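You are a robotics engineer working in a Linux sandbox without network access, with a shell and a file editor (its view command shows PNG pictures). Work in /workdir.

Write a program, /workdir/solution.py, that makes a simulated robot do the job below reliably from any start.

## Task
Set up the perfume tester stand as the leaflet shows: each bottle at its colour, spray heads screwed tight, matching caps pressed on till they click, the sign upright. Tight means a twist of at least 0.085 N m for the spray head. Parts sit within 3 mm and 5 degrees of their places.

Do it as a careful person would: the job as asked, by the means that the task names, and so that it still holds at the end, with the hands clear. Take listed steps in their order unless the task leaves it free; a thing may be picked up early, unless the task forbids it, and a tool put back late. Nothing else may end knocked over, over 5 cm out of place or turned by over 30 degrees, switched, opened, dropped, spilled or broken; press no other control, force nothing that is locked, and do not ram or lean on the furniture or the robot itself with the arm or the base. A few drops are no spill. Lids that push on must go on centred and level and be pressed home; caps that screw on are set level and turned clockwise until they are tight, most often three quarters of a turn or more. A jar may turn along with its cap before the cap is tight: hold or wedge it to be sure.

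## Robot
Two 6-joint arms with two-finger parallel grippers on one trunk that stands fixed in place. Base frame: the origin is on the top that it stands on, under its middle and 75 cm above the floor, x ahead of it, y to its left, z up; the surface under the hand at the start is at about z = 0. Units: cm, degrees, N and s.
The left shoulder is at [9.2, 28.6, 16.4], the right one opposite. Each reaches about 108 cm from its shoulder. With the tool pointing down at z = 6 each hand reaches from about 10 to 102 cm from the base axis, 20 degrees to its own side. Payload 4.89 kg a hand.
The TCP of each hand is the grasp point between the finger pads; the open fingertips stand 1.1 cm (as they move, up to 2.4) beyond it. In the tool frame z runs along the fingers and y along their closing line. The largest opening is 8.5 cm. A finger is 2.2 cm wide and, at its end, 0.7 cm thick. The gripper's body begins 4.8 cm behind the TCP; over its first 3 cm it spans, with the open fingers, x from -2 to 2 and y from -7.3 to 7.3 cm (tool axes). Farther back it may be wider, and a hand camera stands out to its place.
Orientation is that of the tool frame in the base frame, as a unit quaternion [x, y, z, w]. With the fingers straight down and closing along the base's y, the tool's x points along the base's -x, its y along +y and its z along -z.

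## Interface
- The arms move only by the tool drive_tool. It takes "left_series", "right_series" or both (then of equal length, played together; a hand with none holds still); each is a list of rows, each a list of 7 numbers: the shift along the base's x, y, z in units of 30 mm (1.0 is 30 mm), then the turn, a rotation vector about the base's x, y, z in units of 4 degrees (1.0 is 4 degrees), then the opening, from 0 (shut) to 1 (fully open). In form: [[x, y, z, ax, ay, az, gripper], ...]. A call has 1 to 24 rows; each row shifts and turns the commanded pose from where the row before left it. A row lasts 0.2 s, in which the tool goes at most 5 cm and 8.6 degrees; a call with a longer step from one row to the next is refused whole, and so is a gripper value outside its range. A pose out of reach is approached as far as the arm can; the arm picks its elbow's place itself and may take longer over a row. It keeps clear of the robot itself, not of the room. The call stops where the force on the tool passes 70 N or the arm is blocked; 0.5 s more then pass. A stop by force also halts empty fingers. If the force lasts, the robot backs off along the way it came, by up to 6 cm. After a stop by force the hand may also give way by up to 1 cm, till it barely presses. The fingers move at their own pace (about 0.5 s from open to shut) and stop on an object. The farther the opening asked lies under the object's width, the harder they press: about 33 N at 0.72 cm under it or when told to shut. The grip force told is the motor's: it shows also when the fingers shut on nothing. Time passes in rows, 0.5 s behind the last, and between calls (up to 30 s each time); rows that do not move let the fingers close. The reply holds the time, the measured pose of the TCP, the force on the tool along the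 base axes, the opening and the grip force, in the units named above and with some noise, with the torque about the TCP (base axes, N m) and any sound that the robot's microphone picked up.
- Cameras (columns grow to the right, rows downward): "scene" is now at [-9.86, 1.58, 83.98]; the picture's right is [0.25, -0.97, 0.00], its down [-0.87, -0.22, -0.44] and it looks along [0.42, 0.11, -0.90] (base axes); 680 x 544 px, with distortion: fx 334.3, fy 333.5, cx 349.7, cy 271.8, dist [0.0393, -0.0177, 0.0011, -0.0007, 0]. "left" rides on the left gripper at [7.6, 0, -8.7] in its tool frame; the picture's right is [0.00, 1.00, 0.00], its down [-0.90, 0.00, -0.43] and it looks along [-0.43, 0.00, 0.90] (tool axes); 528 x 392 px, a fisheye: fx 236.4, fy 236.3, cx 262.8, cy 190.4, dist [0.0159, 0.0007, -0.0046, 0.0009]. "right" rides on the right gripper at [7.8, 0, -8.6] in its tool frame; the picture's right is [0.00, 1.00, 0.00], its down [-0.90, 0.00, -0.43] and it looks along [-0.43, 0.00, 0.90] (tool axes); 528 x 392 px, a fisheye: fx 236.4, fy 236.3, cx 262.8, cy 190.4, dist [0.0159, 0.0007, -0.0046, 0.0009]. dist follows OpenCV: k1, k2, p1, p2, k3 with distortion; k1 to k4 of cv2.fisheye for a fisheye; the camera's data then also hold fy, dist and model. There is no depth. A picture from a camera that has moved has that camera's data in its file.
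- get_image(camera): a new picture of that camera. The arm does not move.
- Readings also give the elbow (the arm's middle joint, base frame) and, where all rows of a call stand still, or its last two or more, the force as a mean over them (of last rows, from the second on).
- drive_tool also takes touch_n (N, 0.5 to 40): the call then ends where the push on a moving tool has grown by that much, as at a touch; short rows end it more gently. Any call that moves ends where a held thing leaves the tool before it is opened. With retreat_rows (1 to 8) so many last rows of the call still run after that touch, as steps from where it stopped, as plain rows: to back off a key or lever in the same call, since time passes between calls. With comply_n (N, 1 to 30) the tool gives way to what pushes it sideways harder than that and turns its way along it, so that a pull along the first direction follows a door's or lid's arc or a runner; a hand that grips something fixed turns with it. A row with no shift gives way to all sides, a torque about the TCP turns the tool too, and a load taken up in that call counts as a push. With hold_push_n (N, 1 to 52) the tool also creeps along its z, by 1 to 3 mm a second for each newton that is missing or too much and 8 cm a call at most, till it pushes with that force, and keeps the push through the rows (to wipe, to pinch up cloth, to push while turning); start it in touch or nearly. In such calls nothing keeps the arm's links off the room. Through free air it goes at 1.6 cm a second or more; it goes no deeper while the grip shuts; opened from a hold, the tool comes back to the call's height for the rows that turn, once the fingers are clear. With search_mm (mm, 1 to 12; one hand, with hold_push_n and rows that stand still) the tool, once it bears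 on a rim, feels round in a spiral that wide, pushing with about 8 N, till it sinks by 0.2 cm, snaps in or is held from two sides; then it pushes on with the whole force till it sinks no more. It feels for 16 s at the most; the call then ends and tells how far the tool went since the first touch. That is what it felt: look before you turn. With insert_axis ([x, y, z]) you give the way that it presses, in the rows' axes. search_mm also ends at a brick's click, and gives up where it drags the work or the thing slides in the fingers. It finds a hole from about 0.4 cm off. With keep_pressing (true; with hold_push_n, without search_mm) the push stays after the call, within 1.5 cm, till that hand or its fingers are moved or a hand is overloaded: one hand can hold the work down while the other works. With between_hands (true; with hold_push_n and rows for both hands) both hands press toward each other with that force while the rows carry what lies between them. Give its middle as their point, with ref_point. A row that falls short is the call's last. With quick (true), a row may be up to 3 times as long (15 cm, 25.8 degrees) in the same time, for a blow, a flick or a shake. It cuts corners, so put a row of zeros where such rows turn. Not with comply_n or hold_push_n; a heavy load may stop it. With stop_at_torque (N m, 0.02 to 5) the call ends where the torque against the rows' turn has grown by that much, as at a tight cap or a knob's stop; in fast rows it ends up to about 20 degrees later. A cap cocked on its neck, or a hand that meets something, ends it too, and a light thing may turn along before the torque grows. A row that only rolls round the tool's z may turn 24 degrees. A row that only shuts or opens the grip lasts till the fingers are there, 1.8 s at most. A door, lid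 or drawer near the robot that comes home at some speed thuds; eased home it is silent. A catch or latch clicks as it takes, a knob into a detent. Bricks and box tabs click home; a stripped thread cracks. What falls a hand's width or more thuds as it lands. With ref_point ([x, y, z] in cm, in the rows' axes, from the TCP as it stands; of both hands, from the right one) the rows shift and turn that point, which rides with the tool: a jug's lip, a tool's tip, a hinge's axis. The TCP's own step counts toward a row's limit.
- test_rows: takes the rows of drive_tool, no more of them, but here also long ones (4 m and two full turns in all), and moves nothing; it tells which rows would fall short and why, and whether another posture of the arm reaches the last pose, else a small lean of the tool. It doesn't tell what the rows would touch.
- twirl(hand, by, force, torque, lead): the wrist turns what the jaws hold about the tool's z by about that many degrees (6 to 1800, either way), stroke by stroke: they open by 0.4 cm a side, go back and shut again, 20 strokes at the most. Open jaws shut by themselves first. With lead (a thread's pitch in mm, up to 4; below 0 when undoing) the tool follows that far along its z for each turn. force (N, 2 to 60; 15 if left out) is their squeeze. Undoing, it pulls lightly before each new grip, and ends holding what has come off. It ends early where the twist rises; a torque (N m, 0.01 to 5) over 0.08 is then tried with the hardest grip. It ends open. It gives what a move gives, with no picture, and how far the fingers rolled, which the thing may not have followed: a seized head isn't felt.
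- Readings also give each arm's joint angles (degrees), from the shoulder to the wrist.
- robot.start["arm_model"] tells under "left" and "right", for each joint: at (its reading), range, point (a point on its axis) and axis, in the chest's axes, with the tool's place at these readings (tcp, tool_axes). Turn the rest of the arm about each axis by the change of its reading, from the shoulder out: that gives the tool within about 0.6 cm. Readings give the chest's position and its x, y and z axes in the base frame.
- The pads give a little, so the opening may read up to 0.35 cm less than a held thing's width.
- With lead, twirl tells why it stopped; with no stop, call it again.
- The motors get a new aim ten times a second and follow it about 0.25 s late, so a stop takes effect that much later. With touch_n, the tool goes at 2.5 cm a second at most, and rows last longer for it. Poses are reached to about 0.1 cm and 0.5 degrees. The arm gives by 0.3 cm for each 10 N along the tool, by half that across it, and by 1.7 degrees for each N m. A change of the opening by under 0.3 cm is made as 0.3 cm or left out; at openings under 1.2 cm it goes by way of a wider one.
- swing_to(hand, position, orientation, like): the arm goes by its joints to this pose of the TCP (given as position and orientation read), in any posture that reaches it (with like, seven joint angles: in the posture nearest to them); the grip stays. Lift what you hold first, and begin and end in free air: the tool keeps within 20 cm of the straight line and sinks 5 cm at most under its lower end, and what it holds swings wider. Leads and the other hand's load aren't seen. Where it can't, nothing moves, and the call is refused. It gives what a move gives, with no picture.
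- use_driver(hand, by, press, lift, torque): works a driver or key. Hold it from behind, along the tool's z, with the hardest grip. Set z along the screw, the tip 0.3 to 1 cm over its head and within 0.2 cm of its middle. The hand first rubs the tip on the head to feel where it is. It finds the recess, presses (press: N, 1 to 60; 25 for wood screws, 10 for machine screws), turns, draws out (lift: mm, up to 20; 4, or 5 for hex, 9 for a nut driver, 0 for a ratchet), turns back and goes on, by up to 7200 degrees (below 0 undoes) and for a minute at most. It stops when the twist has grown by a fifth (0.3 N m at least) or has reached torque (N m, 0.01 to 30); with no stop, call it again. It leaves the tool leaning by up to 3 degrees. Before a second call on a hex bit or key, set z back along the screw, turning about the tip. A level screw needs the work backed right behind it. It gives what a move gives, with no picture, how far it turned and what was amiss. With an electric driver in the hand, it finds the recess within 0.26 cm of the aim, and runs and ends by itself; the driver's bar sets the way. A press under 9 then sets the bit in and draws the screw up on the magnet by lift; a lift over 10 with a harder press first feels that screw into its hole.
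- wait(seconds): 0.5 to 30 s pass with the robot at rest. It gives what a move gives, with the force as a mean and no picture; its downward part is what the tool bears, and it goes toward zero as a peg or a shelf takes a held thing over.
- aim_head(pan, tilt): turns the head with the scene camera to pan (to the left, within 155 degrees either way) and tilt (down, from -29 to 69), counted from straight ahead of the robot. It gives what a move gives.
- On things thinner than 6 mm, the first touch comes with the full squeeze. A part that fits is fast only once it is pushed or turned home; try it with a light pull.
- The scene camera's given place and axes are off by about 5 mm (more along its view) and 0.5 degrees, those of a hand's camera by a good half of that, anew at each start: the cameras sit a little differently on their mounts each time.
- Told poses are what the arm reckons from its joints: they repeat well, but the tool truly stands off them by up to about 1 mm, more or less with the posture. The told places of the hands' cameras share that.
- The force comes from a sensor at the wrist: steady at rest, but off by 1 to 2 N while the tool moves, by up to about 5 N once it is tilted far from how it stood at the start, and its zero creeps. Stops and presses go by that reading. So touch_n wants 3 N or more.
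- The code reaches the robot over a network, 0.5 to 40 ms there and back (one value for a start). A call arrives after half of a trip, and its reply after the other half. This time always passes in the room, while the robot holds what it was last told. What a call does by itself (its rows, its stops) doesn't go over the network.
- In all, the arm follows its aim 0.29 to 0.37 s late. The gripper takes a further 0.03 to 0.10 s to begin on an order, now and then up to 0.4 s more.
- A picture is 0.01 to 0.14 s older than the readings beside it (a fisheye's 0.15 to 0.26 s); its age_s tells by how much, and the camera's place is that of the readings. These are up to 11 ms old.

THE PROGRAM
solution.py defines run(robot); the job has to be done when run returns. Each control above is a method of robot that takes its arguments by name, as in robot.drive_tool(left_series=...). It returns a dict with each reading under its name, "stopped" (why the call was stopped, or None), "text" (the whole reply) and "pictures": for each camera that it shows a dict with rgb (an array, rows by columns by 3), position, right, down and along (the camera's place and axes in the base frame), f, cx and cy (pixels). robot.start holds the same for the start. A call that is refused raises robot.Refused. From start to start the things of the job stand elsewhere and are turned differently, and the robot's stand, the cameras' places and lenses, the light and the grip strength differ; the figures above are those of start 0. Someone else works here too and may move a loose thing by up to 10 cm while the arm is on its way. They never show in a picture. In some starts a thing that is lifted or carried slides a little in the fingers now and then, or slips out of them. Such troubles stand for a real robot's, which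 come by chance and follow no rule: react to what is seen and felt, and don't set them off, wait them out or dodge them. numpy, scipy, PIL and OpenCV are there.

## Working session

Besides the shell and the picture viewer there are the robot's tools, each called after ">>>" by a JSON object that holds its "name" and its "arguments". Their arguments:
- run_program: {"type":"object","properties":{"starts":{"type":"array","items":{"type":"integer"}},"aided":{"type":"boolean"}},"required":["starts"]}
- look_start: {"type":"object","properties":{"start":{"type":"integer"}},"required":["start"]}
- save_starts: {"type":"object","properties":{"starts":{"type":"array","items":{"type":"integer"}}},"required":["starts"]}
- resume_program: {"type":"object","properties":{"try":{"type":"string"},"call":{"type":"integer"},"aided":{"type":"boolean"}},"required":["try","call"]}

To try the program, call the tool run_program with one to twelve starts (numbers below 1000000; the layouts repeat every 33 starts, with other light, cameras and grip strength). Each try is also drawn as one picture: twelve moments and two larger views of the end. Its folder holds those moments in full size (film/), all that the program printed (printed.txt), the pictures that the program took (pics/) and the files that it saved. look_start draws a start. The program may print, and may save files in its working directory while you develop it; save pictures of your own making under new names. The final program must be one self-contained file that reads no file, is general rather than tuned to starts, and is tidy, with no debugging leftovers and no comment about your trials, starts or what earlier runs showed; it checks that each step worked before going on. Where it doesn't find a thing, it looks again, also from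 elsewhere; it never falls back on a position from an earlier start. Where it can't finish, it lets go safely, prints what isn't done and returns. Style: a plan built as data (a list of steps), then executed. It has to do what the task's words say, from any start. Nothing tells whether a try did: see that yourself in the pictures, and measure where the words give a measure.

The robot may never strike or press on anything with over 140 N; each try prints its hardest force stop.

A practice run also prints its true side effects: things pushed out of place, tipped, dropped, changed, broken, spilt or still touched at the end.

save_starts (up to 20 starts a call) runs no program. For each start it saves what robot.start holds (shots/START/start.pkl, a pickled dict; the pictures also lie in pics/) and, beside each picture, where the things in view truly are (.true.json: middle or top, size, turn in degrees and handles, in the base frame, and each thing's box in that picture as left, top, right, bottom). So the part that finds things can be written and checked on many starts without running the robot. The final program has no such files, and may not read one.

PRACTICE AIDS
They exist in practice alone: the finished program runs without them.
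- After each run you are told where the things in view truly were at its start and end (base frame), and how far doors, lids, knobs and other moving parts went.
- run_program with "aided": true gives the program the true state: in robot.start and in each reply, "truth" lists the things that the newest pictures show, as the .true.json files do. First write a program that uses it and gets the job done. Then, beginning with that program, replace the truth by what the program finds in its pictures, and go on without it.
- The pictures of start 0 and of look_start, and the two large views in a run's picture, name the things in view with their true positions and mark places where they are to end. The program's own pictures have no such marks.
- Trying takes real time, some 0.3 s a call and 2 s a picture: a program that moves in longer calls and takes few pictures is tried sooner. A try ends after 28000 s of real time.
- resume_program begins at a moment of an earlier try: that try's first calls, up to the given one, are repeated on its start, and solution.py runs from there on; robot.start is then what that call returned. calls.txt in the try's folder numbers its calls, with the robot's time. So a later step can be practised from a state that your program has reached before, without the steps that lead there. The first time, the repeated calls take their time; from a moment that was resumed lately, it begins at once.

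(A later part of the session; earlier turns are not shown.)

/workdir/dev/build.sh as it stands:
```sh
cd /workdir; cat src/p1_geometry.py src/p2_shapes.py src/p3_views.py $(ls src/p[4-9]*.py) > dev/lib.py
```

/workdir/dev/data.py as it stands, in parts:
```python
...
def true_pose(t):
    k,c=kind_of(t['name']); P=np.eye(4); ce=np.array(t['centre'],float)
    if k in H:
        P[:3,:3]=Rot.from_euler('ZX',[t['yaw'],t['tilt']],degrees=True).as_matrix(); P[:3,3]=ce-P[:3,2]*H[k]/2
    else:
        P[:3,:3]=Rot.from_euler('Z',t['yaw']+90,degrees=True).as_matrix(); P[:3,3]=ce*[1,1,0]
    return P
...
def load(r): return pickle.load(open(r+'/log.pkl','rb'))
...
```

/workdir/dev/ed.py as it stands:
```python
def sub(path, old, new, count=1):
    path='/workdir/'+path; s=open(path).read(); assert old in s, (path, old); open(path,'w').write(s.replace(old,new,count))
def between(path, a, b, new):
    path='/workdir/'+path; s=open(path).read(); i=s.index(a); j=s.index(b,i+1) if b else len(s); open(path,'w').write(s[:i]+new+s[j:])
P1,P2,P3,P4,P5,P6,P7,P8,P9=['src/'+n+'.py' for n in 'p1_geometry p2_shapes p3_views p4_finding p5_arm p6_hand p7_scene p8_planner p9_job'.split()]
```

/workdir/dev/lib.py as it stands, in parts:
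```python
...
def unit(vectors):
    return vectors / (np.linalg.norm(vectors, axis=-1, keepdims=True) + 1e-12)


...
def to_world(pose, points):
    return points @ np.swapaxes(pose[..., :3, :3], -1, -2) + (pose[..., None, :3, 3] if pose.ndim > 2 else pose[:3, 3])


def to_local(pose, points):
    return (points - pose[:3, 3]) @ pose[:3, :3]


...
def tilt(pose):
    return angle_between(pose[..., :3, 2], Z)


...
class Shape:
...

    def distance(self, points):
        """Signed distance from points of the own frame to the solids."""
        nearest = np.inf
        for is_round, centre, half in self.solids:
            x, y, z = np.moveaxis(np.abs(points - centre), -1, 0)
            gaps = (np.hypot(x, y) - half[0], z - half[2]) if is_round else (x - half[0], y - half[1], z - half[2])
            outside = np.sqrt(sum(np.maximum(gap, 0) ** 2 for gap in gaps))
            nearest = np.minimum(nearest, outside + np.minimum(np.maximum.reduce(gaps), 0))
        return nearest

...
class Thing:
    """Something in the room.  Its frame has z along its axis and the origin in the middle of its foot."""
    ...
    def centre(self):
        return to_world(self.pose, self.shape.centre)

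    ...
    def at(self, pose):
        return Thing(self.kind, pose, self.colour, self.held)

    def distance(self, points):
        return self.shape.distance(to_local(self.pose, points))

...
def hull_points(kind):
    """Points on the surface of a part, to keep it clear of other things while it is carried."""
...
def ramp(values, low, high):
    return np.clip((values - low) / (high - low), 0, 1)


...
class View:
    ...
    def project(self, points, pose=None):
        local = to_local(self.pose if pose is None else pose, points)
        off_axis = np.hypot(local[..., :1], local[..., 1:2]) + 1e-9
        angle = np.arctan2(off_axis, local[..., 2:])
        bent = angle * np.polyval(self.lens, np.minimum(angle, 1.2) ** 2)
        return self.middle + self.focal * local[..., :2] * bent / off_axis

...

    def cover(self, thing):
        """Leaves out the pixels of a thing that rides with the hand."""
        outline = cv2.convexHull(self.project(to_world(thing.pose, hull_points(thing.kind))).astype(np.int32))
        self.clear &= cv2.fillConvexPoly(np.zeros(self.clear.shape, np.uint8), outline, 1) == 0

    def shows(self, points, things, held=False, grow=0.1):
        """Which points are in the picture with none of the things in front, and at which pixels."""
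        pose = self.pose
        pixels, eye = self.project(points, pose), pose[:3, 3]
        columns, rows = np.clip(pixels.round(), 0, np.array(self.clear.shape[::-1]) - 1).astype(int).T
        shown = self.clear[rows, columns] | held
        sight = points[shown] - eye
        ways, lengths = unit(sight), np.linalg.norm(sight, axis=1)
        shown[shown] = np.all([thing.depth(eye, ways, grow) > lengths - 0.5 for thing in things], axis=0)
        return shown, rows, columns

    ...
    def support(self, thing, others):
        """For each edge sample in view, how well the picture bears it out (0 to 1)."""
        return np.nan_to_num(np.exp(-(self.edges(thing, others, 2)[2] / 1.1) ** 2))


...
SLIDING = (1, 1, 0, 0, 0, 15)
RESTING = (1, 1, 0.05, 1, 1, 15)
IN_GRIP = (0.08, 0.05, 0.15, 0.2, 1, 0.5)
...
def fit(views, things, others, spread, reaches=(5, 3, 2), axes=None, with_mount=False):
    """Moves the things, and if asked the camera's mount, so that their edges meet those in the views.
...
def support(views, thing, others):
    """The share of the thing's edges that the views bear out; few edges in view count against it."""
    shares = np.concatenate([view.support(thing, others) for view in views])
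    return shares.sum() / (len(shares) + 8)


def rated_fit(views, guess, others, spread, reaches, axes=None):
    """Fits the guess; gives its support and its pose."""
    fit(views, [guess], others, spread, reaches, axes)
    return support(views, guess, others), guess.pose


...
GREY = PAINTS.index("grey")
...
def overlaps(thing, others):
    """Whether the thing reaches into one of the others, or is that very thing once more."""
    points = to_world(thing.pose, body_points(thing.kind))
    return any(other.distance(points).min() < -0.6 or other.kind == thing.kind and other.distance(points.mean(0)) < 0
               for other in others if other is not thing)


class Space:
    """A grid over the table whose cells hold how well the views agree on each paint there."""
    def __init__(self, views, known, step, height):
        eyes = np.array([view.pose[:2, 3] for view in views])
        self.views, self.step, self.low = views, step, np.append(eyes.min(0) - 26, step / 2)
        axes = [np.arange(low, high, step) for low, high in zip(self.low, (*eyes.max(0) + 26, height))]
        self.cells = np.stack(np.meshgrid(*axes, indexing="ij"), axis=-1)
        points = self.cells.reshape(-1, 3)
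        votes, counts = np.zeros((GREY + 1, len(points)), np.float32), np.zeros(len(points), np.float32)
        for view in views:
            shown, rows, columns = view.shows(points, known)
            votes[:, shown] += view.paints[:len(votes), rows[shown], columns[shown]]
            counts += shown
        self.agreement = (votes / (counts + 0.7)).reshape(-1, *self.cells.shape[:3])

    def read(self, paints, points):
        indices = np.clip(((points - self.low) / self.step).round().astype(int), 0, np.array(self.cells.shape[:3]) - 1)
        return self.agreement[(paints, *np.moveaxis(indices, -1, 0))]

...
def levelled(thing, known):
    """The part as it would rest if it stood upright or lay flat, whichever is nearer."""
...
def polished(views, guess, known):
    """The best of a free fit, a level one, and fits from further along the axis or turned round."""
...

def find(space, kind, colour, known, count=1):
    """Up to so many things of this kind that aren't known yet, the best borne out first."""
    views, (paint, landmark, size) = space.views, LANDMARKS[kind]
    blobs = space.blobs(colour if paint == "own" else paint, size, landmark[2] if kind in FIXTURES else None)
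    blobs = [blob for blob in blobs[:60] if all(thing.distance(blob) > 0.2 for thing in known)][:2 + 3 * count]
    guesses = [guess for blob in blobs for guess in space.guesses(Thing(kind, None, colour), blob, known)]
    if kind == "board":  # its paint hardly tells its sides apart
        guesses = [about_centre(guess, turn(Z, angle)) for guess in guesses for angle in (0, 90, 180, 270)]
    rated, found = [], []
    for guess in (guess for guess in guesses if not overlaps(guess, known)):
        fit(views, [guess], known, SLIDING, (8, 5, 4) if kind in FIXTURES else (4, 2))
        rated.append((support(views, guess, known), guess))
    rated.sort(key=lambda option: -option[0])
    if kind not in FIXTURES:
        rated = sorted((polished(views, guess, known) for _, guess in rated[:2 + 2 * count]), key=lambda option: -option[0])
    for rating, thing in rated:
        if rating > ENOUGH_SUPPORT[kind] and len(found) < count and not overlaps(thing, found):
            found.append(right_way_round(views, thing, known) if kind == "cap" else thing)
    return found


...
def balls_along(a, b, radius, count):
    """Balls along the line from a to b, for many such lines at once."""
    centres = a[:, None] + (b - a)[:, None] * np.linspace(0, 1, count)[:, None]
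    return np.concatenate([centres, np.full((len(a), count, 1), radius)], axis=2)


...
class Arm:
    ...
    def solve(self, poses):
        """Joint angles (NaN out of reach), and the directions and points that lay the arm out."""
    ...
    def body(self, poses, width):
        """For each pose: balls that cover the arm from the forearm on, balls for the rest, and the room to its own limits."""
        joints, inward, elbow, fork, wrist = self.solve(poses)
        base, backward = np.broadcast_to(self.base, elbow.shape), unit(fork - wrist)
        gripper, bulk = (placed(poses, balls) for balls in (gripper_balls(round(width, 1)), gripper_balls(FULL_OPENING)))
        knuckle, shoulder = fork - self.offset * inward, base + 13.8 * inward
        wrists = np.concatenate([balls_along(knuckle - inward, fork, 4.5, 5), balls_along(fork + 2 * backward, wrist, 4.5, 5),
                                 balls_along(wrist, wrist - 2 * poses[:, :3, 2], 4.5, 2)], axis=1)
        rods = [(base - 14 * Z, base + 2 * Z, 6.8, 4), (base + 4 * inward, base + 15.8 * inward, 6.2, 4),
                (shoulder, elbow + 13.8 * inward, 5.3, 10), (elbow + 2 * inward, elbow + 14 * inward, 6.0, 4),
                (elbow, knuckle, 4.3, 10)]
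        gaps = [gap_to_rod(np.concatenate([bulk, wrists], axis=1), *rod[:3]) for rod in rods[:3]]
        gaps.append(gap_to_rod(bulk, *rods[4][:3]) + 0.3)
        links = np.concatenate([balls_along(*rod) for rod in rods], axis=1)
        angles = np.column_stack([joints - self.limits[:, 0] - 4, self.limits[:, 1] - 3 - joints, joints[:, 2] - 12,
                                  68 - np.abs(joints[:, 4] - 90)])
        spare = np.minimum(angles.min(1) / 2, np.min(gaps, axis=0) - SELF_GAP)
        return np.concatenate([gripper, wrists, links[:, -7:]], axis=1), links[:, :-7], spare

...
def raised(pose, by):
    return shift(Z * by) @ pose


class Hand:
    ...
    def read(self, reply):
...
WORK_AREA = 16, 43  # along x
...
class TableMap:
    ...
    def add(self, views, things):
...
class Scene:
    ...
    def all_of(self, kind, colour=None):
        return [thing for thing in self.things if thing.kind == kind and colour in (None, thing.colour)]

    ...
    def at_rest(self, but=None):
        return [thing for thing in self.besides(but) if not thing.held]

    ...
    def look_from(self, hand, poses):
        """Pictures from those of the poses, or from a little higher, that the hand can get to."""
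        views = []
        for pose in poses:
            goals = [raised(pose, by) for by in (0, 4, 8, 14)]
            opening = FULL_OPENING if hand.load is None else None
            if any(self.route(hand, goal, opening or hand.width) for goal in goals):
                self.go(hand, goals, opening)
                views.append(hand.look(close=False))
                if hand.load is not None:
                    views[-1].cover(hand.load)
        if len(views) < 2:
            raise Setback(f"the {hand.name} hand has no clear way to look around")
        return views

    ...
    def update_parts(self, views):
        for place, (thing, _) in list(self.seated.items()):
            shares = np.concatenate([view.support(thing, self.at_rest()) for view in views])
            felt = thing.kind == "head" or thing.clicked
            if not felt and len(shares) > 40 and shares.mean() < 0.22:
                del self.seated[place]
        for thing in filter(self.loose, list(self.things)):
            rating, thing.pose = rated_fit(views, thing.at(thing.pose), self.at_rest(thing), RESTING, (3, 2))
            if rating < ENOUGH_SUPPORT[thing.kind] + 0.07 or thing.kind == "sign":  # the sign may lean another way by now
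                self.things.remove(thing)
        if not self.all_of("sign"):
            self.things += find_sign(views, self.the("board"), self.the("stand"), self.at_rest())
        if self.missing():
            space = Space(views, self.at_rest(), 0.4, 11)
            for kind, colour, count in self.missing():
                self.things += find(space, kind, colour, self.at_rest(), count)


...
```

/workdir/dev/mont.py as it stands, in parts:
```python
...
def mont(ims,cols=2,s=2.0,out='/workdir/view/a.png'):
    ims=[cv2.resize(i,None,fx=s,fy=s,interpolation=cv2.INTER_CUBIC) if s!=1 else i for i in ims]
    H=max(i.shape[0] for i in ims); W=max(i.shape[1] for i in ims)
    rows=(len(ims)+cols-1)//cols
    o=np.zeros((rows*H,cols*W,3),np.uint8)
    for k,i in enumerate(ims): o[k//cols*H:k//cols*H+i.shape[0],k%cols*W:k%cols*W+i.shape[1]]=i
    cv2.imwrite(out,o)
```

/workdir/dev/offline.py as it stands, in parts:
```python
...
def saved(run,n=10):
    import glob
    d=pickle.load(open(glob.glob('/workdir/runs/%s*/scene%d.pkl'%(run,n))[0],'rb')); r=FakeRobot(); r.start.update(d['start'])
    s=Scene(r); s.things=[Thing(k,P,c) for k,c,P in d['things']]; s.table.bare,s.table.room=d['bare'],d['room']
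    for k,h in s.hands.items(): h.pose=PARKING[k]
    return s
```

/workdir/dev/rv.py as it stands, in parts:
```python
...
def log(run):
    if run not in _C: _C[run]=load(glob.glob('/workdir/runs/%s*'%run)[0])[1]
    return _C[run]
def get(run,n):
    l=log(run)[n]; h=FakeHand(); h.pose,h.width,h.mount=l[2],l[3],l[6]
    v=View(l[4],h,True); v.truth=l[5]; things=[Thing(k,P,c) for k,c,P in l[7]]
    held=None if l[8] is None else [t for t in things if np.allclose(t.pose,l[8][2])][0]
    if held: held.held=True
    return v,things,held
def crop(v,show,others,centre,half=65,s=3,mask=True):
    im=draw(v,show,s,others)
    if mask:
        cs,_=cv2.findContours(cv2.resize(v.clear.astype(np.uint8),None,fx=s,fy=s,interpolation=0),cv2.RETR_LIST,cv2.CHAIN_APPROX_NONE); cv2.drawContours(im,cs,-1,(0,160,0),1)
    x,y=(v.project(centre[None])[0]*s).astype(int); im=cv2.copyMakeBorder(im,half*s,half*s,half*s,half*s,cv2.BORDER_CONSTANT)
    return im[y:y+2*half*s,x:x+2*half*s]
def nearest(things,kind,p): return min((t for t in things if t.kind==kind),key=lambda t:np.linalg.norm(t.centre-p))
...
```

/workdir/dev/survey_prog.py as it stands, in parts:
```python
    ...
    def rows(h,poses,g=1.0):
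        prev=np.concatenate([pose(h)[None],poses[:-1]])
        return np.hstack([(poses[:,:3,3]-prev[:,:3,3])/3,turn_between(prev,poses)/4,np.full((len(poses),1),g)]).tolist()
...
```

View /workdir/view/a.png

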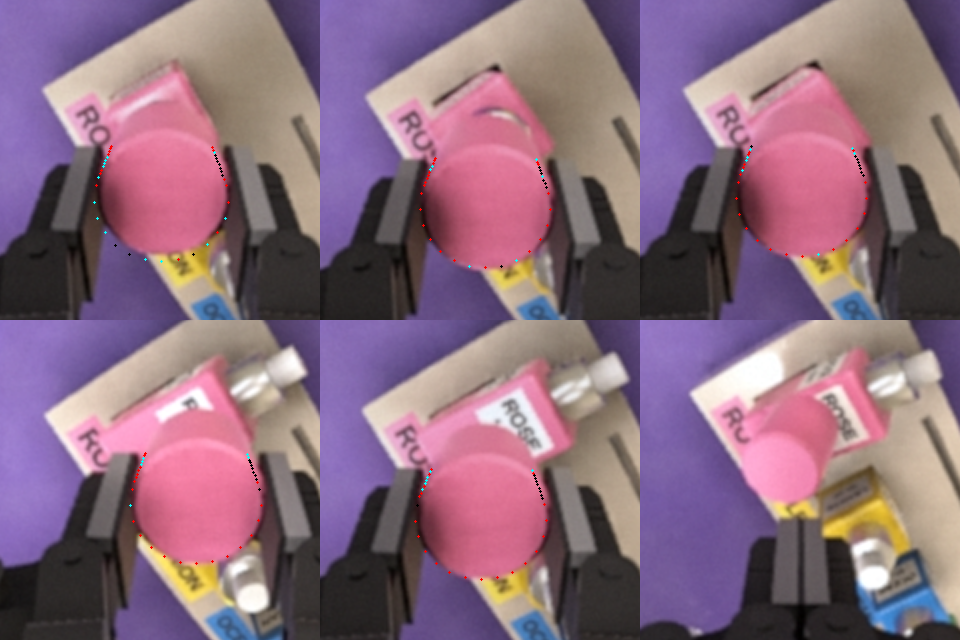

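```bash
cd /workdir/dev; export OMP_NUM_THREADS=1; sed -n 95,97p ../runs/025_start169/trace.txt; cat > tmp.py <<'EOF'
from rv import *
run='025_start169'; ims=[]
for n in (37,38,39):
    v,T,held=get(run,n); P=v.hand.pose
    c=[np.array(t['centre']) for t in v.truth if t['name']=='pink tester cap'][0]
    print(n,'assumed',to_local(P,held.centre),'true',to_local(P,c),'tilt',tilt(held.pose),v.hand.width,v.hand.mount)
v,T,held=get(run,37); P=v.hand.pose; others=[t for t in T if t is not held]
for spread in (IN_GRIP,(0.25,0.05,0.15,0.2,1,0.5)):
  for sag in (0,0.3,0.6):
    r,pose=rated_fit([v],held.at(raised(held.pose,-sag)),others,spread,(5,3,2),P); print(spread,sag,round(r,3),to_local(P,held.at(pose).centre))
v,T,_=get(run,36); c=[t for t in T if t.colour=='pink' and t.kind=='cap'][0]; print(c.centre,[t['centre'] for t in v.truth if t['name']=='pink tester cap'])
EOF
python tmp.py
```

```text
## seat the pink cap t748/w1390
   v36 pink cap d [0.04 0.03 0.  ] 0.0 s0.66 err [0.07 0.07 0.  ]
  take left pink cap(21.37,27.67,2.70|0) lean 15/15 w3.3 o4.7 g[0.5 0.  4.2]
37 assumed [-0.16  0.    2.35] true [0.01 0.05 2.4 ] tilt 0.1336675051836358 3.28 [0.02 0.37 0.2  0.02 0.25 0.08]
38 assumed [-0.22 -0.    2.66] true [ 0.07 -0.01  2.34] tilt 0.19533123314908687 3.28 [0.02 0.37 0.2  0.02 0.25 0.08]
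39 assumed [-0.22 -0.    2.62] true [-0.03  0.    2.31] tilt 0.2347496355653418 3.28 [0.02 0.37 0.2  0.02 0.25 0.08]
(0.08, 0.05, 0.15, 0.2, 1, 0.5) 0 0.412 [-0.11  0.    2.5 ]
(0.08, 0.05, 0.15, 0.2, 1, 0.5) 0.3 0.502 [-0.22 -0.    2.66]
(0.08, 0.05, 0.15, 0.2, 1, 0.5) 0.6 0.422 [-0.33 -0.01  2.82]
(0.25, 0.05, 0.15, 0.2, 1, 0.5) 0 0.481 [0.05 0.02 2.39]
(0.25, 0.05, 0.15, 0.2, 1, 0.5) 0.3 0.464 [-0.13 -0.    2.62]
(0.25, 0.05, 0.15, 0.2, 1, 0.5) 0.6 0.388 [-0.35 -0.01  2.85]
[21.32 27.64  2.7 ] [[21.3, 27.6, 2.7]]
```

```bash
cd /workdir; grep -h "search_mm" runs/02[2-5]*/trace.txt | wc -l; for f in runs/02[2-5]*/trace.txt; do awk -v f=$f '/^## /{st=$0} /^   \. /{ if ($0 ~ /search_mm/ && $2-t>9) print substr(f,6,12), substr(st,13,16), $2-t, substr($0,index($0,"z"),110); t=$2}' $f; done | grep -v 024_start145; grep -n -B22 -A30 "won't go" runs/025_start165/trace.txt | cut -c1-190 | head -34
```

```text
107
022_start102 pink cap t753/w1 17.9 z11.68 F [-0.2, 1.3, 6.8] the left went: [0.07, -0.08, -0.1]
022_start102 green cap t893/w 17.9 z11.95 F [3.8, -1.5, 7.8] the left went: [-0.16, 0.1, 0.0]
022_start109 blue bottle t185 19.4 z7.59 F [-0.1, 2.2, 4.4] the left went: [0.06, 0.06, -0.02]
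022_start109 blue cap t947/w1 17.8 z11.93 F [-1.0, 1.5, 7.1] the left went: [0.13, -0.14, -0.02]
022_start109 green cap t1069/ 17.8 z11.92 F [3.5, -1.5, 6.4] the left went: [-0.21, 0.1, 0.0]
022_start110 green bottle t26 19.2 z7.62 F [2.1, -0.5, 4.3] the left went: [-0.1, 0.02, 0.0]
022_start110 yellow spray hea 18.5 z9.70 F [4.1, -7.0, 5.5] the left went: [-0.23, 0.06, -0.09]
022_start113 yellow spray hea 12.8 z10.53 F [-0.3, -0.7, 4.9] the left went: [-0.19, 0.14, -4.57]
022_start119 pink bottle t100 12.1 z8.07 F [-1.1, 0.0, 0.2] the left went: [0.14, -0.05, 0.0] row 3 (left): it sank and bears again, or is held f
022_start120 pink cap t1128/w 18.1 z11.86 F [3.0, -0.2, 8.8] the left went: [-0.21, -0.04, 0.02]
022_start120 green cap t1285/ 17.9 z11.85 F [2.9, 1.1, 7.2] the left went: [-0.11, -0.1, -0.01]
022_start131 blue cap t1080/w 17.9 z11.70 F [2.3, 3.1, 7.1] the left went: [-0.14, -0.15, 0.03]
024_start101 green spray head 11.5 z9.71 F [0.1, 2.5, -3.1] the left went: [-0.23, 0.11, -0.76] row 3 (left): it sank and bears again, or is held
024_start101 yellow cap t832/ 17.8 z11.71 F [0.3, 2.6, 7.7] the left went: [0.09, -0.12, -0.05]
024_start108 pink spray head  18.1 z10.71 F [2.0, -3.6, 3.6] the left went: [-0.03, 0.12, -0.11]
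024_start116 green spray head 18.1 z9.61 F [1.6, 0.2, 2.7] the left went: [0.0, 0.2, 0.04]
024_start116 blue cap t839/w1 17.8 z11.80 F [-1.8, 0.6, 8.6] the left went: [0.11, 0.04, -0.02]
024_start116 green cap t981/w 17.8 z11.93 F [-0.6, -3.0, 7.4] the left went: [-0.11, 0.22, 0.01]
024_start150 green bottle t19 19.1 z7.66 F [-1.9, -1.4, 7.4] the left went: [-0.02, 0.06, -0.03]
024_start150 yellow spray hea 18.3 z9.57 F [-1.5, -1.0, 6.0] the left went: [0.1, -0.04, -0.09]
024_start159 yellow cap t746/ 17.9 z12.30 F [0.5, 2.0, 8.8] the left went: [0.01, -0.15, -0.04]
024_start159 green cap t868/w 17.9 z11.91 F [4.0, -2.4, 7.3] the left went: [-0.23, 0.06, -0.03]
024_start160 pink bottle t55/ 19.3 z7.62 F [13.4, -2.5, 5.0] the left went: [-0.25, 0.1, 0.02]
024_start160 green cap t972/w 9.9 z11.78 F [0.8, 0.2, 1.8] the left went: [-0.09, -0.15, -1.09] heard: snap row 3 (left): it sank and bears agai
024_start163 yellow spray hea 17.3 z9.99 F [-2.1, -5.1, 2.3] the left went: [-0.06, 0.36, -0.04]
025_start108 pink cap t766/w1 17.8 z11.66 F [4.0, 1.0, 6.5] the left went: [-0.25, -0.06, 0.0]
025_start110 green spray head 18.1 z9.68 F [2.9, 0.2, 6.7] the left went: [0.06, 0.15, -0.12] the left forearm leant on something, up to 9 N
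025_start119 pink bottle t62/ 19.3 z8.21 F [0.6, -10.0, 4.0] the left went: [-0.03, 0.18, 0.02]
025_start119 green cap t1066/ 17.9 z12.02 F [3.3, 1.7, 5.2] the left went: [-0.13, -0.15, 0.02]
025_start145 blue spray head  18.2 z9.57 F [-2.1, -0.4, 3.7] the left went: [0.12, -0.08, -0.06]
025_start145 green cap t934/w 17.8 z11.77 F [-0.5, -2.4, 8.5] the left went: [-0.03, 0.17, -0.1]
025_start148 yellow spray hea 18 z10.80 F [4.4, -2.3, 3.7] the left went: [-0.24, 0.03, -0.07]
025_start150 yellow cap t854/ 17.8 z11.86 F [4.4, 0.5, 7.4] the left went: [-0.13, -0.14, -0.01]
025_start163 pink bottle t60/ 19.5 z7.85 F [-2.6, -0.7, 9.7] the left went: [-0.03, 0.46, -0.03]
025_start163 green bottle t18 19.1 z7.65 F [1.3, 4.6, 4.7] the left went: [-0.03, 0.02, -0.02]
025_start163 pink cap t878/w1 17.9 z11.92 F [-0.2, 3.4, 7.7] the left went: [0.07, -0.17, 0.02]
025_start165 yellow spray hea 17.3 z16.12 F [-1.6, -0.8, 6.5] the left went: [0.09, 0.12, -0.05]
025_start165 yellow spray hea 17.2 z16.01 F [-0.8, -1.1, 4.6] the left went: [0.07, 0.16, -0.06]
025_start165 yellow spray hea 17.2 z14.19 F [1.6, 0.3, 3.1] the left went: [-0.23, -0.06, -0.38]
025_start166 blue cap t849/w1 18 z11.81 F [-2.2, -1.4, 7.0] the left went: [0.0, 0.09, -0.02]
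025_start169 yellow bottle t1 9.6 z7.56 F [0.5, -1.6, -0.6] the left went: [0.13, -0.03, 0.01] row 3 (left): it sank and bears again, or is held
025_start169 pink cap t748/w1 17.3 z12.70 F [-2.2, 3.4, 9.8] the left went: [0.14, -0.12, -0.04]
025_start169 pink cap t748/w1 10 z14.03 F [2.0, 0.1, -0.1] the left went: [0.47, 0.74, -1.34] row 3 (left): it sank and bears again, or is held
025_start170 pink bottle t60/ 19.2 z7.57 F [-2.4, -0.1, 6.9] the left went: [-0.21, 0.38, -0.02]
025_start170 blue bottle t157 19.4 z7.62 F [7.2, 3.6, -4.5] the left went: [-0.05, 0.09, 0.03]
025_start170 pink cap t711/w1 17.8 z11.67 F [-2.0, 2.9, 8.7] the left went: [0.17, 0.01, -0.01]
025_start170 blue cap t828/w1 17.8 z11.90 F [2.9, -0.8, 6.5] the left went: [-0.09, 0.13, 0.0]
38-  let go spray head(37.30,-16.35,7.21|0)
39-   . 255.2 twirl z10.65 F [0.0, 0.0, 0.1] fingers rolled: 360.0 strokes: 4
40-   . 290.4 twirl z10.37 F [-0.3, 0.5, 0.5] fingers rolled: 321.0 strokes: 5 stopped: the twist at the wrist rose to the torque asked for
41-## seat the yellow spray head t292/w621
42-   v21 spray head d [ 0.05 -0.11  0.  ] 0.3 s0.52 err [0.43 0.26 0.05]
43-  take left spray head(35.23,20.66,5.05|8) lean 8/0 w2.4 o3.5 g[-0.   0.   7.3]
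44-   v22 grip spray head d [-0.04  0.03 -0.12] [ 0.   0.3 -0. ] s0.39 err [-0.11  0.18  0.16]
45-   v22 stand d [0.03 0.01 0.  ] 0.0 s0.88 err [ 0.25 -0.06  0.  ]
46-   . 312.1 {'touch_n': 5} z16.16 F [-0.2, -0.2, 1.0] row 8 (left): touch was asked; the commanded pose now lies o
47-   . 329.4 {'hold_push_n': 5, 'search_mm': 3} z16.12 F [-1.6, -0.8, 6.5] the left went: [0.09, 0.12, -0.05]
48-   v23 grip spray head d [-0.02  0.08 -0.05] [ 0.   0.1 -0. ] s0.42 err [-0.06  0.24  0.17]
49-   v23 stand d [-0.04 -0.    0.  ] 0.0 s0.89 err [ 0.21 -0.06  0.  ]
50-   v24 grip spray head d [-0.    0.01  0.03] [ 0.  -0.1 -0. ] s0.54 err [-0.06  0.27  0.14]
51-   v24 stand d [-0.01 -0.03  0.  ] 0.0 s0.89 err [ 0.2  -0.09  0.  ]
52-   . 335.7 {'touch_n': 5} z16.07 F [-0.1, 0.2, 0.9] row 8 (left): touch was asked; the commanded pose now lies o
53-   . 352.9 {'hold_push_n': 5, 'search_mm': 3} z16.01 F [-0.8, -1.1, 4.6] the left went: [0.07, 0.16, -0.06]
54-   v25 grip spray head d [-0.01  0.02  0.01] [ 0.  -0.1 -0. ] s0.55 err [-0.06  0.35  0.09]
55-   v25 stand d [0.01 0.03 0.  ] 0.0 s0.89 err [ 0.21 -0.06  0.  ]
56-   v26 grip spray head d [-0.01 -0.    0.01] [ 0. -0. -0.] s0.51 err [-0.06  0.33  0.05]
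57-   v26 stand d [ 0.   -0.02  0.  ] 0.0 s0.89 err [ 0.22 -0.08  0.  ]
58-   . 360.2 {'touch_n': 5} z14.62 F [0.7, -0.6, 1.6] row 13 (left): touch was asked; the commanded pose now lies 
59-   . 377.4 {'hold_push_n': 5, 'search_mm': 3} z14.19 F [1.6, 0.3, 3.1] the left went: [-0.23, -0.06, -0.38]
60:seat the yellow spray head: the spray head won't go into its place
61-## surveyed t399/w885 v 34 missing [] sign 1 seated 5
62-   v34 grip spray head d [-0.02 -0.    0.55] [-0.   0.1  0. ] s0.38 err [-0.49  0.22 -0.69]
63-   . 408.9 {'touch_n': 4} z9.17 F [0.6, 0.0, 0.4] row 6 (left): touch was asked; the commanded pose now lies o
64-  let go spray head(35.12,20.42,5.23|0)
65-## surveyed t453/w995 v 51 missing [('head', None, 1)] sign 1 seated 5
66-## seat the yellow spray head t453/w995
67-   v51 spray head d [-0.07  0.01  0.  ] 0.2 s0.79 err [ 0.12  0.1  -0.02]
68-  take left spray head(32.62,44.10,1.18|90) lean 30/60 w2.4 o3.5 g[1.7 0.  6.3]
69-   v52 grip spray head d [0.03 0.03 0.11] [ 0.  -0.3  0. ] s0.62 err [ 0.05 -0.05 -0.01]
70-   v52 stand d [-0.11 -0.08  0.  ] 0.6 s0.62 err [ 0.13 -0.16  0.  ]
71-   v53 grip spray head d [0.   0.   0.03] [ 0. -0.  0.] s0.64 err [ 0.09 -0.07 -0.04]
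```

```bash
cd /workdir/dev; export OMP_NUM_THREADS=1; cat > tmp.py <<'EOF'
from offline import *
from rv import get,log
run='025_start110'
s=saved(run,10); h=s.hands['left']
v,T,held=get(run,36); s.things=T
P=v.hand.pose.copy(); print(P.round(2)); P[2,3]=9.68
j,inward,elbow,fork,wrist=h.arm.solve(P[None]); print(j,elbow,fork,wrist,fork-h.arm.offset*inward)
near,links,spare=h.arm.body(P[None],2.4)
B=near[0,[-19,-17,-15,-14,-10,-8,-3,-2,-1]]; print(np.column_stack([B,s.table.distance(B[:,:3])]+[t.distance(B[:,:3]) for t in s.all_of('sign')]))
print([(t.centre,tilt(t.pose)) for t in s.all_of('sign')])
seen=set()
for n,l in enumerate(log(run)[:62]):
    for t in l[5]:
        if 'sign' in t['name'] or 'leaflet' in t['name'] or 'green mint' in t['name']:
            k=(t['name'],tuple(t['centre']),t['tilt'])
            if k not in seen: seen.add(k); print(n,k)
EOF
python tmp.py | head -40; sed -n 72,140p ../runs/025_start165/trace.txt | grep -v "twirl\|stand d" | cut -c1-150 | tail -32
```

```text
[[  0.23  -0.89   0.4   38.73]
 [ -0.44  -0.46  -0.77 -12.84]
 [  0.87   0.    -0.5   16.72]
 [  0.     0.     0.     1.  ]]
[[ 39.21  35.55 128.49 221.88  69.68 167.73]] [[25.15 26.38 50.98]] [[25.03  9.18 13.3 ]] [[29.15  5.82 21.76]] [[33.5  19.56 13.3 ]]
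[[34.13 20.34 13.3   4.5  13.3   9.05]
 [29.58 14.76 13.3   4.5  13.3  15.98]
 [25.03  9.18 13.3   4.5  13.3  23.07]
 [24.21  9.86 11.6   4.5  11.6  23.12]
 [29.15  5.82 21.76  4.5  21.76 23.89]
 [28.36  7.36 22.76  4.5  22.76 23.42]
 [31.64 21.08 21.67  4.3  21.45 12.68]
 [32.57 20.32 17.48  4.3  17.48 10.8 ]
 [33.5  19.56 13.3   4.3  13.3   9.99]]
[(array([41.78, 30.9 ,  8.27]), np.float64(5.148137339320402))]
0 ('green mint tester', (28.0, 27.6, 4.6), 0)
0 ('scent sign', (40.5, 31.0, 8.3), 4)
0 ('tester stand leaflet', (55.9, 18.9, 13.3), 0)
17 ('green mint tester', (39.5, -14.3, 9.0), 1)
18 ('green mint tester', (39.4, -14.3, 5.0), 0)
27 ('scent sign', (41.6, 31.0, 8.3), 6)
37 ('green mint tester', (41.6, 40.1, 25.8), 38)
38 ('green mint tester', (41.6, 24.0, 25.8), 38)
39 ('green mint tester', (41.5, 8.0, 25.8), 38)
40 ('green mint tester', (41.6, -12.0, 25.8), 38)
41 ('green mint tester', (33.2, -11.9, 26.7), 60)
42 ('green mint tester', (33.2, 12.0, 26.7), 60)
43 ('green mint tester', (35.2, 35.9, 26.7), 60)
44 ('green mint tester', (35.6, 46.1, 19.3), 38)
45 ('green mint tester', (38.4, 32.0, 19.7), 50)
46 ('green mint tester', (39.6, 17.0, 19.3), 38)
47 ('green mint tester', (40.4, 1.1, 19.6), 49)
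48 ('green mint tester', (38.6, -19.9, 23.7), 50)
49 ('green mint tester', (25.5, -16.0, 23.3), 38)
50 ('green mint tester', (23.6, 2.0, 21.2), 38)
51 ('green mint tester', (25.5, 18.0, 19.3), 38)
52 ('green mint tester', (29.3, 30.1, 19.7), 47)
53 ('green mint tester', (29.6, -1.5, 3.1), 90)
54 ('green mint tester', (29.5, -1.5, 1.8), 90)
   v58 grip spray head d [-0.05 -0.03 -0.12] [-0.   0.4 -0.1] s0.46 err [0.13 0.08 0.07]
   . 657.7 {'touch_n': 5} z10.64 F [1.1, -2.4, 1.1] row 23 (left): touch was asked; the commanded pose now lies 
   . 661.6 {'hold_push_n': 5, 'search_mm': 3} z9.86 F [0.6, -3.1, 1.3] the left went: [-0.14, 0.01, -0.76] row 3 (left): it sank and bears again, or i
  let go spray head(24.44,-16.50,7.42|0)
## tighten the blue spray head t665/w1386
  take left spray head(24.49,-16.50,7.20|0) lean 0/0 w2.4 o3.6 g[ 0.  -0.   7.4]
  let go spray head(24.49,-16.50,7.20|0)
## seat the green spray head t732/w1491
seat the green spray head: the green spray head is nowhere to be seen
## surveyed t776/w1563 v 76 missing [] sign 1 seated 7
## seat the green spray head t776/w1563
  make room for spray head(62.06,-37.12,1.15|90)
  squeeze for spray head(62.06,-37.12,1.15|90)
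  make room for spray head(62.06,-37.12,1.15|90)
  squeeze for spray head(62.06,-37.12,1.15|90)
seat the green spray head: there is no room to grasp the spray head
## surveyed t828/w1648 v 92 missing [] sign 1 seated 7
## seat the green spray head t828/w1648
   v92 spray head d [-0.27  0.31 -0.  ] 7.6 s0.37 err [14.66 12.9   0.58]
   . 863.7 {'touch_n': 6} z7.42 F [0.8, 0.0, -0.2] row 12 (left): touch was asked; the commanded pose now lies 
seat the green spray head: the fingers met something on their way to the spray head
## surveyed t908/w1744 v 109 missing [('head', None, 1)] sign 1 seated 7
## seat the green spray head t908/w1744
seat the green spray head: the green spray head is nowhere to be seen
## surveyed t955/w1806 v 125 missing [('head', None, 1)] sign 1 seated 7
## seat the green spray head t955/w1806
seat the green spray head: the green spray head is nowhere to be seen
## surveyed t1003/w1880 v 141 missing [('head', None, 1)] sign 1 seated 7
## seat the green spray head t1003/w1880
seat the green spray head: the green spray head is nowhere to be seen
Not done: seat the green spray head, tighten the green spray head, seat the pink cap, press the pink cap, seat the yellow cap, press the yellow cap, s
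END t1012/w1891
```

```bash
cd /workdir/dev; export OMP_NUM_THREADS=1; cat > tmp.py <<'EOF'
from rv import *
run='025_start165'
V=[get(run,n)[0] for n in range(109,116)]
T=get(run,109)[1]
for v in V: v.close=False; v.hand=V[0].hand
tr=[t for v in V for t in v.truth if 'head' in t['name'] and t['centre'][1]>0][0]; print(tr)
true=Thing('head',true_pose(tr)); print(true.pose, support(V,true,T))
r=polished(V,true.at(true.pose),T); print(r[0],r[1].centre,tilt(r[1].pose),overlaps(r[1],T))
sp=Space(V,T,0.4,11); print(sp.blobs('grey',0.7)[:8])
blobs=[b for b in sp.blobs('grey',0.7)[:60] if all(t.distance(b)>0.2 for t in T)]; print(np.array(blobs[:8]))
mont([crop(v,[true],T,true.centre,half=40,s=4,mask=False) for v in V[:6]],3,1)
EOF
python tmp.py; cd ..; grep -h "^   v[0-9]* [a-z ]* d " runs/02[345]*/trace.txt | grep -v grip | sed -E 's/^   v[0-9]+ (pink |yellow |blue |green )?(.*) d \[.* s([0-9.]+).*/\2 \3/' | sort | awk '{k=$1; n[k]++; if(n[k]<=8) s[k]=s[k]" "$NF} END{for(k in n) print k,n[k],s[k]}'
```

```text
{'name': 'spray head', 'centre': [26.8, 21.1, 3.2], 'size': [2.4, 2.4, 7.6], 'yaw': 170.0, 'tilt': 120, 'foot_top_z': [0.2, 6.3]}
[[-0.98  0.09  0.15 26.23]
 [ 0.17  0.49  0.85 17.86]
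 [-0.    0.87 -0.5   5.1 ]
 [ 0.    0.    0.    1.  ]] 0.091588147445231
0.13220608713619927 [27.27 20.62  1.98] 89.99999999992373 False
[[ 15.5 -14.7   4.6]
 [ 27.5 -14.7   4.2]
 [ 40.3 -16.7   4.6]
 [ 40.3 -11.9   3.8]
 [  2.3  -3.9   1.8]
 [ 40.3 -14.3   4.2]
 [ 27.5 -15.9   6.6]
 [ 15.1 -12.7   4.2]]
[[ 15.5 -14.7   4.6]
 [ 27.5 -14.7   4.2]
 [ 40.3 -16.7   4.6]
 [  2.3  -3.9   1.8]
 [ 40.3 -14.3   4.2]
 [ 27.5 -15.9   6.6]
 [ 15.1 -12.7   4.2]
 [ 22.7 -27.1   0.6]]
stand 469  0.52 0.57 0.58 0.58 0.60 0.61 0.62 0.62
cap 84  0.00 0.00 0.00 0.50 0.51 0.54 0.54 0.56
board 8  0.67 0.73 0.76 0.77 0.77 0.77 0.77 0.81
spray 182  0.12 0.37 0.52 0.58 0.59 0.59 0.59 0.62
bottle 113  0.51 0.51 0.52 0.52 0.53 0.53 0.54 0.54
sign 37  0.32 0.62 0.69 0.69 0.71 0.71 0.72 0.72
```

View /workdir/view/a.png

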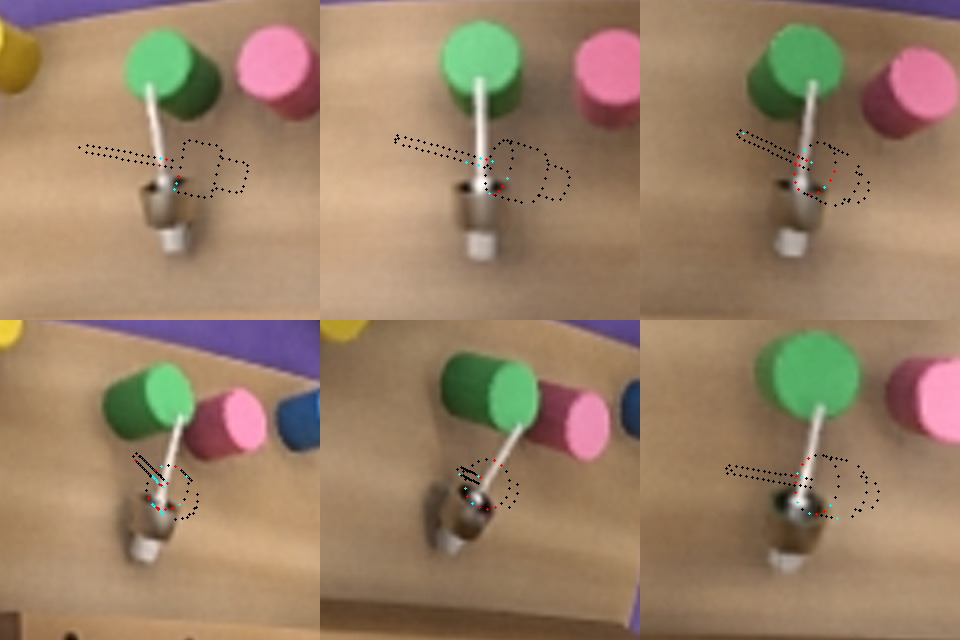

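```bash
cd /workdir/dev; export OMP_NUM_THREADS=1; python - <<'EOF'
from ed import *
# forearm reaches past its joint
sub(P5,'''        links = np.concatenate([balls_along(*rod) for rod in rods], axis=1)
''','''        rods[4] = (elbow, knuckle + 2.5 * unit(knuckle - elbow), 4.3, 10)  # its housing stands out beyond the joint
        links = np.concatenate([balls_along(*rod) for rod in rods], axis=1)
''')
between(P3,'''    def cover(self, thing)''','''    def shows(self''','''    def beside(self, things):
        """The pixels that lie outside the things' silhouettes."""
        covered = np.zeros(self.clear.shape, np.uint8)
        for thing in things:
            cv2.fillConvexPoly(covered, cv2.convexHull(self.project(to_world(thing.pose, hull_points(thing.kind))).astype(np.int32)), 1)
        return covered == 0

''')
sub(P7,"views[-1].cover(hand.load)","views[-1].clear &= views[-1].beside([hand.load])")
sub(P4,'''            votes[:, shown] += view.paints[:len(votes), rows[shown], columns[shown]]
''','''            paints = view.paints[:len(votes)].copy()
            paints[GREY] *= view.beside(thing for thing in known if thing.kind in ("stand", "sign"))
            votes[:, shown] += paints[:, rows[shown], columns[shown]]
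''')
sub(P4,'''def find(space, kind, colour, known, count=1):
    """Up to so many things of this kind that aren't known yet, the best borne out first."""''','''def find(space, kind, colour, known, count=1, table=None):
    """Up to so many things of this kind that aren't known yet, the best borne out first; with a map, none amid clutter."""''')
sub(P4,'''    blobs = [blob for blob in blobs[:60] if all(thing.distance(blob) > 0.2 for thing in known)][:2 + 3 * count]
''','''    blobs = blobs if table is None else blobs[table.room_at(*blobs.T[:2]) > -3.5]
    blobs = [blob for blob in blobs[:60] if all(thing.distance(blob) > 0.2 for thing in known)][:14 if kind == "head" else 5]
''')
sub(P7,'''    def distance(self, points):
        x, y, height = np.moveaxis(points - self.low, -1, 0)
        beyond = ramp(points[..., 0] - WORK_AREA[1], 0, 6)
        room = ndimage.map_coordinates(self.room, [x - beyond * height / 3, y], order=1, mode="nearest") + (1 - beyond) * height / 3
''','''    def room_at(self, x, y):
        return ndimage.map_coordinates(self.room, [x - self.low[0], y - self.low[1]], order=1, mode="nearest")

    def distance(self, points):
        x, y, height = np.moveaxis(points, -1, 0)
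        beyond = ramp(x - WORK_AREA[1], 0, 6)
        room = self.room_at(x - beyond * height / 3, y) + (1 - beyond) * height / 3
''')
sub(P7,"self.things += find(space, kind, colour, self.at_rest(), count)","self.things += find(space, kind, colour, self.at_rest(), count, self.table)")
EOF
sh build.sh; cat > tmp.py <<'EOF'
from offline import *
from rv import *
run='025_start165'; s=saved(run,109)
for first,cnt in ((109,7),(116,9),(34,7),(41,9)):
    V=[get(run,n)[0] for n in range(first,first+cnt)]
    T=[t for t in get(run,first)[1] if not(t.kind=='head' and np.linalg.norm(t.centre[:2]-[33,22])<8)]
    for v in V: v.close=False; v.hand=V[0].hand
    t0=time.time(); sp=Space(V,T,0.4,11); b=sp.blobs('grey',0.7); b=b[s.table.room_at(*b.T[:2])>-3.5]
    blobs=[b for b in b[:60] if all(t.distance(b)>0.2 for t in T)]; print(np.array(blobs[:14]).round(0).tolist())
    print([(t.centre,tilt(t.pose),support(V,t,T)) for t in find(sp,'head',None,T,1,s.table)],time.time()-t0)
# first survey: the head in the rack
V=[get(run,n)[0] for n in range(0,10)]; T=get(run,10)[1]; m=get(run,10)[0].hand
for v in V: v.close=False; v.hand=m
hd=nearest(T,'head',[35,20.4,5]); K=[t for t in T if t is not hd]
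for VV in (V[:7],V):
    lv=levelled(hd,K); fit(VV,[lv],K,SLIDING,(3,2,2)); print(hd.centre,tilt(hd.pose),support(VV,hd,K),lv.centre,support(VV,lv,K))
v,T,_=get(run,21); hd=nearest(T,'head',[35,20.4,5]); K=[t for t in T if t is not hd]
for g in (hd.at(hd.pose),levelled(hd,K)):
    r,P=rated_fit([v],g,K,RESTING,(8,5,3,2)); print(r,g.centre,tilt(P))
EOF
python tmp.py
```

```text
[[2.0, -4.0, 2.0], [23.0, -27.0, 1.0], [48.0, -5.0, 0.0], [60.0, -38.0, 0.0], [46.0, 35.0, 1.0], [1.0, -38.0, 0.0], [30.0, 21.0, 2.0], [11.0, -38.0, 0.0], [49.0, -6.0, 3.0], [27.0, 21.0, 3.0], [1.0, 4.0, 0.0], [45.0, 32.0, 4.0], [47.0, 15.0, 0.0], [7.0, 1.0, 6.0]]
[(array([27.02, 21.08,  3.27]), np.float64(119.71959879692072), np.float64(0.609857162396124))] 7.828531503677368
[[22.0, -27.0, 0.0], [28.0, 21.0, 3.0], [-8.0, -21.0, 3.0], [48.0, -5.0, 1.0], [-8.0, 21.0, 3.0], [-8.0, 12.0, 3.0], [-8.0, 11.0, 3.0], [-8.0, -17.0, 3.0], [-8.0, -13.0, 3.0], [-8.0, -11.0, 3.0], [-8.0, -26.0, 3.0], [-8.0, -28.0, 3.0], [-8.0, -36.0, 3.0], [-8.0, -38.0, 3.0]]
[] 7.296515226364136
[[32.0, 45.0, 3.0], [38.0, 12.0, 3.0], [2.0, -4.0, 2.0], [48.0, -5.0, 0.0], [23.0, -27.0, 2.0], [58.0, -11.0, 11.0], [46.0, 35.0, 2.0], [46.0, 35.0, 0.0], [60.0, -38.0, 0.0], [11.0, -38.0, 0.0], [1.0, 4.0, 0.0], [2.0, -38.0, 0.0], [46.0, 33.0, 4.0], [30.0, 21.0, 2.0]]
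[(array([27.08, 21.1 ,  3.29]), np.float64(119.30792422676487), np.float64(0.5326332616044991))] 7.737627267837524
[[32.0, 45.0, 3.0], [38.0, 12.0, 3.0], [23.0, -27.0, 0.0], [60.0, -38.0, 0.0], [48.0, -5.0, 1.0], [-8.0, -21.0, 3.0], [28.0, 21.0, 3.0], [-8.0, 21.0, 3.0], [-8.0, -13.0, 3.0], [-8.0, 11.0, 3.0], [-8.0, -17.0, 3.0], [-8.0, 10.0, 3.0], [-8.0, -30.0, 3.0], [-8.0, -37.0, 3.0]]
[(array([ 60.1 , -36.17,   1.53]), np.float64(110.42432458269597), np.float64(0.5383454654359527))] 8.61065411567688
[35.18 20.77  5.05] 7.641057381619878 0.6692853846618882 [35.02 20.41  5.03] 0.6392322571321516
[35.18 20.77  5.05] 7.641057381619878 0.6692853846618882 [35.02 20.41  5.03] 0.6392322571321516
0.5222967538410497 [35.23 20.66  5.05] 7.6138753055299775
0.5608484760742204 [35.07 20.38  5.03] 0.04456954206060941
```

```bash
cd /workdir/dev; export OMP_NUM_THREADS=1; cat > t_err.py <<'EOF'
import sys,glob,re,pickle,numpy as np
np.set_printoptions(precision=2,suppress=True,linewidth=200)
for f in sorted(glob.glob('/workdir/runs/%s*/trace.txt'%sys.argv[1])):
    L=open(f).read(); d=f[:-9]
    S=np.array([[float(x) for x in m.split()] for m in re.findall(r'v\d+ stand d .* err \[(.*)\]',L)])
    U=np.array([[float(x) for x in m.split()] for m in re.findall(r'v\d+ (?:\w+ )?(?:cap|bottle|spray head) d .* err \[(.*)\]',L)])
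    R=np.array([np.array([float(x) for x in a.split()])-[float(x) for x in b.split()] for a,b in re.findall(r'grip .* err \[(.*)\]\n   v\d+ stand d .* err \[(.*)\]',L)])
    m=pickle.load(open(sorted(glob.glob(d+'scene*.pkl'))[0],'rb'))['mounts']['left']
    print(d[-13:-1],'mount',m,'stand',np.median(S,0)[:2],S.std(0)[:2],'parts',np.median(U,0)[:2],'rel rms %.2f max %.2f'%(np.sqrt((R[:,:2]**2).sum(1).mean()),np.linalg.norm(R[:,:2],axis=1).max()))
EOF
python t_err.py 025; cat > tmp.py <<'EOF'
from rv import *
run='025_start165'; ims=[]
for n in (21,22,25):
    v,T,held=get(run,n); t=held or nearest(T,'head',[35,20.4,5]); ims.append(crop(v,[t],T,to_world(t.pose,Z*5),half=55,s=3,mask=False))
for n in (7,8,9):
    v,T,held=get(run,n); v.hand.mount=get(run,10)[0].hand.mount; T=get(run,10)[1]; t=nearest(T,'stand',[0,0,0]); ims.append(crop(v,[t],T,t.centre,half=165,s=1,mask=False))
mont(ims,3,1)
EOF
python tmp.py
```

```text
025_start108 mount [-0.04 -0.05  0.04  0.12  0.1  -0.12] stand [ 0.07 -0.04] [0.03 0.03] parts [ 0.12 -0.1 ] rel rms 0.13 max 0.29
025_start110 mount [-0.24  0.14 -0.33  0.07 -0.01  0.22] stand [ 0.07 -0.08] [0.04 0.03] parts [ 0.05 -0.11] rel rms 0.09 max 0.15
025_start113 mount [ 0.14  0.3  -0.35 -0.28  0.06 -0.45] stand [ 0.08 -0.01] [0.03 0.04] parts [ 0.14 -0.01] rel rms 0.12 max 0.20
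025_start119 mount [ 0.07  0.14  0.36 -0.16  0.07 -0.09] stand [-0.04 -0.04] [0.02 0.02] parts [-0.01 -0.03] rel rms 0.08 max 0.13
025_start145 mount [ 0.04  0.1  -0.24 -0.39 -0.12 -0.07] stand [-0.12  0.07] [0.03 0.03] parts [-0.05  0.06] rel rms 0.09 max 0.14
025_start148 mount [ 0.11  0.3  -0.4  -0.24  0.28  0.11] stand [-0.13  0.03] [0.02 0.02] parts [-0.05  0.03] rel rms 0.11 max 0.20
025_start150 mount [ 0.29  0.19 -0.45  0.02 -0.05 -0.13] stand [-0.09  0.03] [0.02 0.02] parts [-0.07  0.  ] rel rms 0.08 max 0.14
025_start163 mount [-0.01  0.32  0.1  -0.07  0.16  0.37] stand [-0.08 -0.15] [0.05 0.05] parts [-0.03 -0.18] rel rms 0.11 max 0.25
025_start165 mount [ 0.1  -0.18 -0.01 -0.11  0.09 -0.28] stand [ 0.22 -0.06] [0.03 0.04] parts [0.13 0.08] rel rms 0.30 max 0.50
025_start166 mount [-0.13 -0.08 -0.29 -0.28  0.07  0.12] stand [0.01 0.05] [0.03 0.02] parts [0.06 0.01] rel rms 0.09 max 0.16
025_start169 mount [0.02 0.37 0.2  0.02 0.25 0.08] stand [0.02 0.07] [0.02 0.03] parts [0.02 0.08] rel rms 0.16 max 0.28
025_start170 mount [ 0.05  0.2   0.36 -0.19 -0.2   0.08] stand [-0.13  0.05] [0.02 0.03] parts [-0.11  0.  ] rel rms 0.08 max 0.16
```

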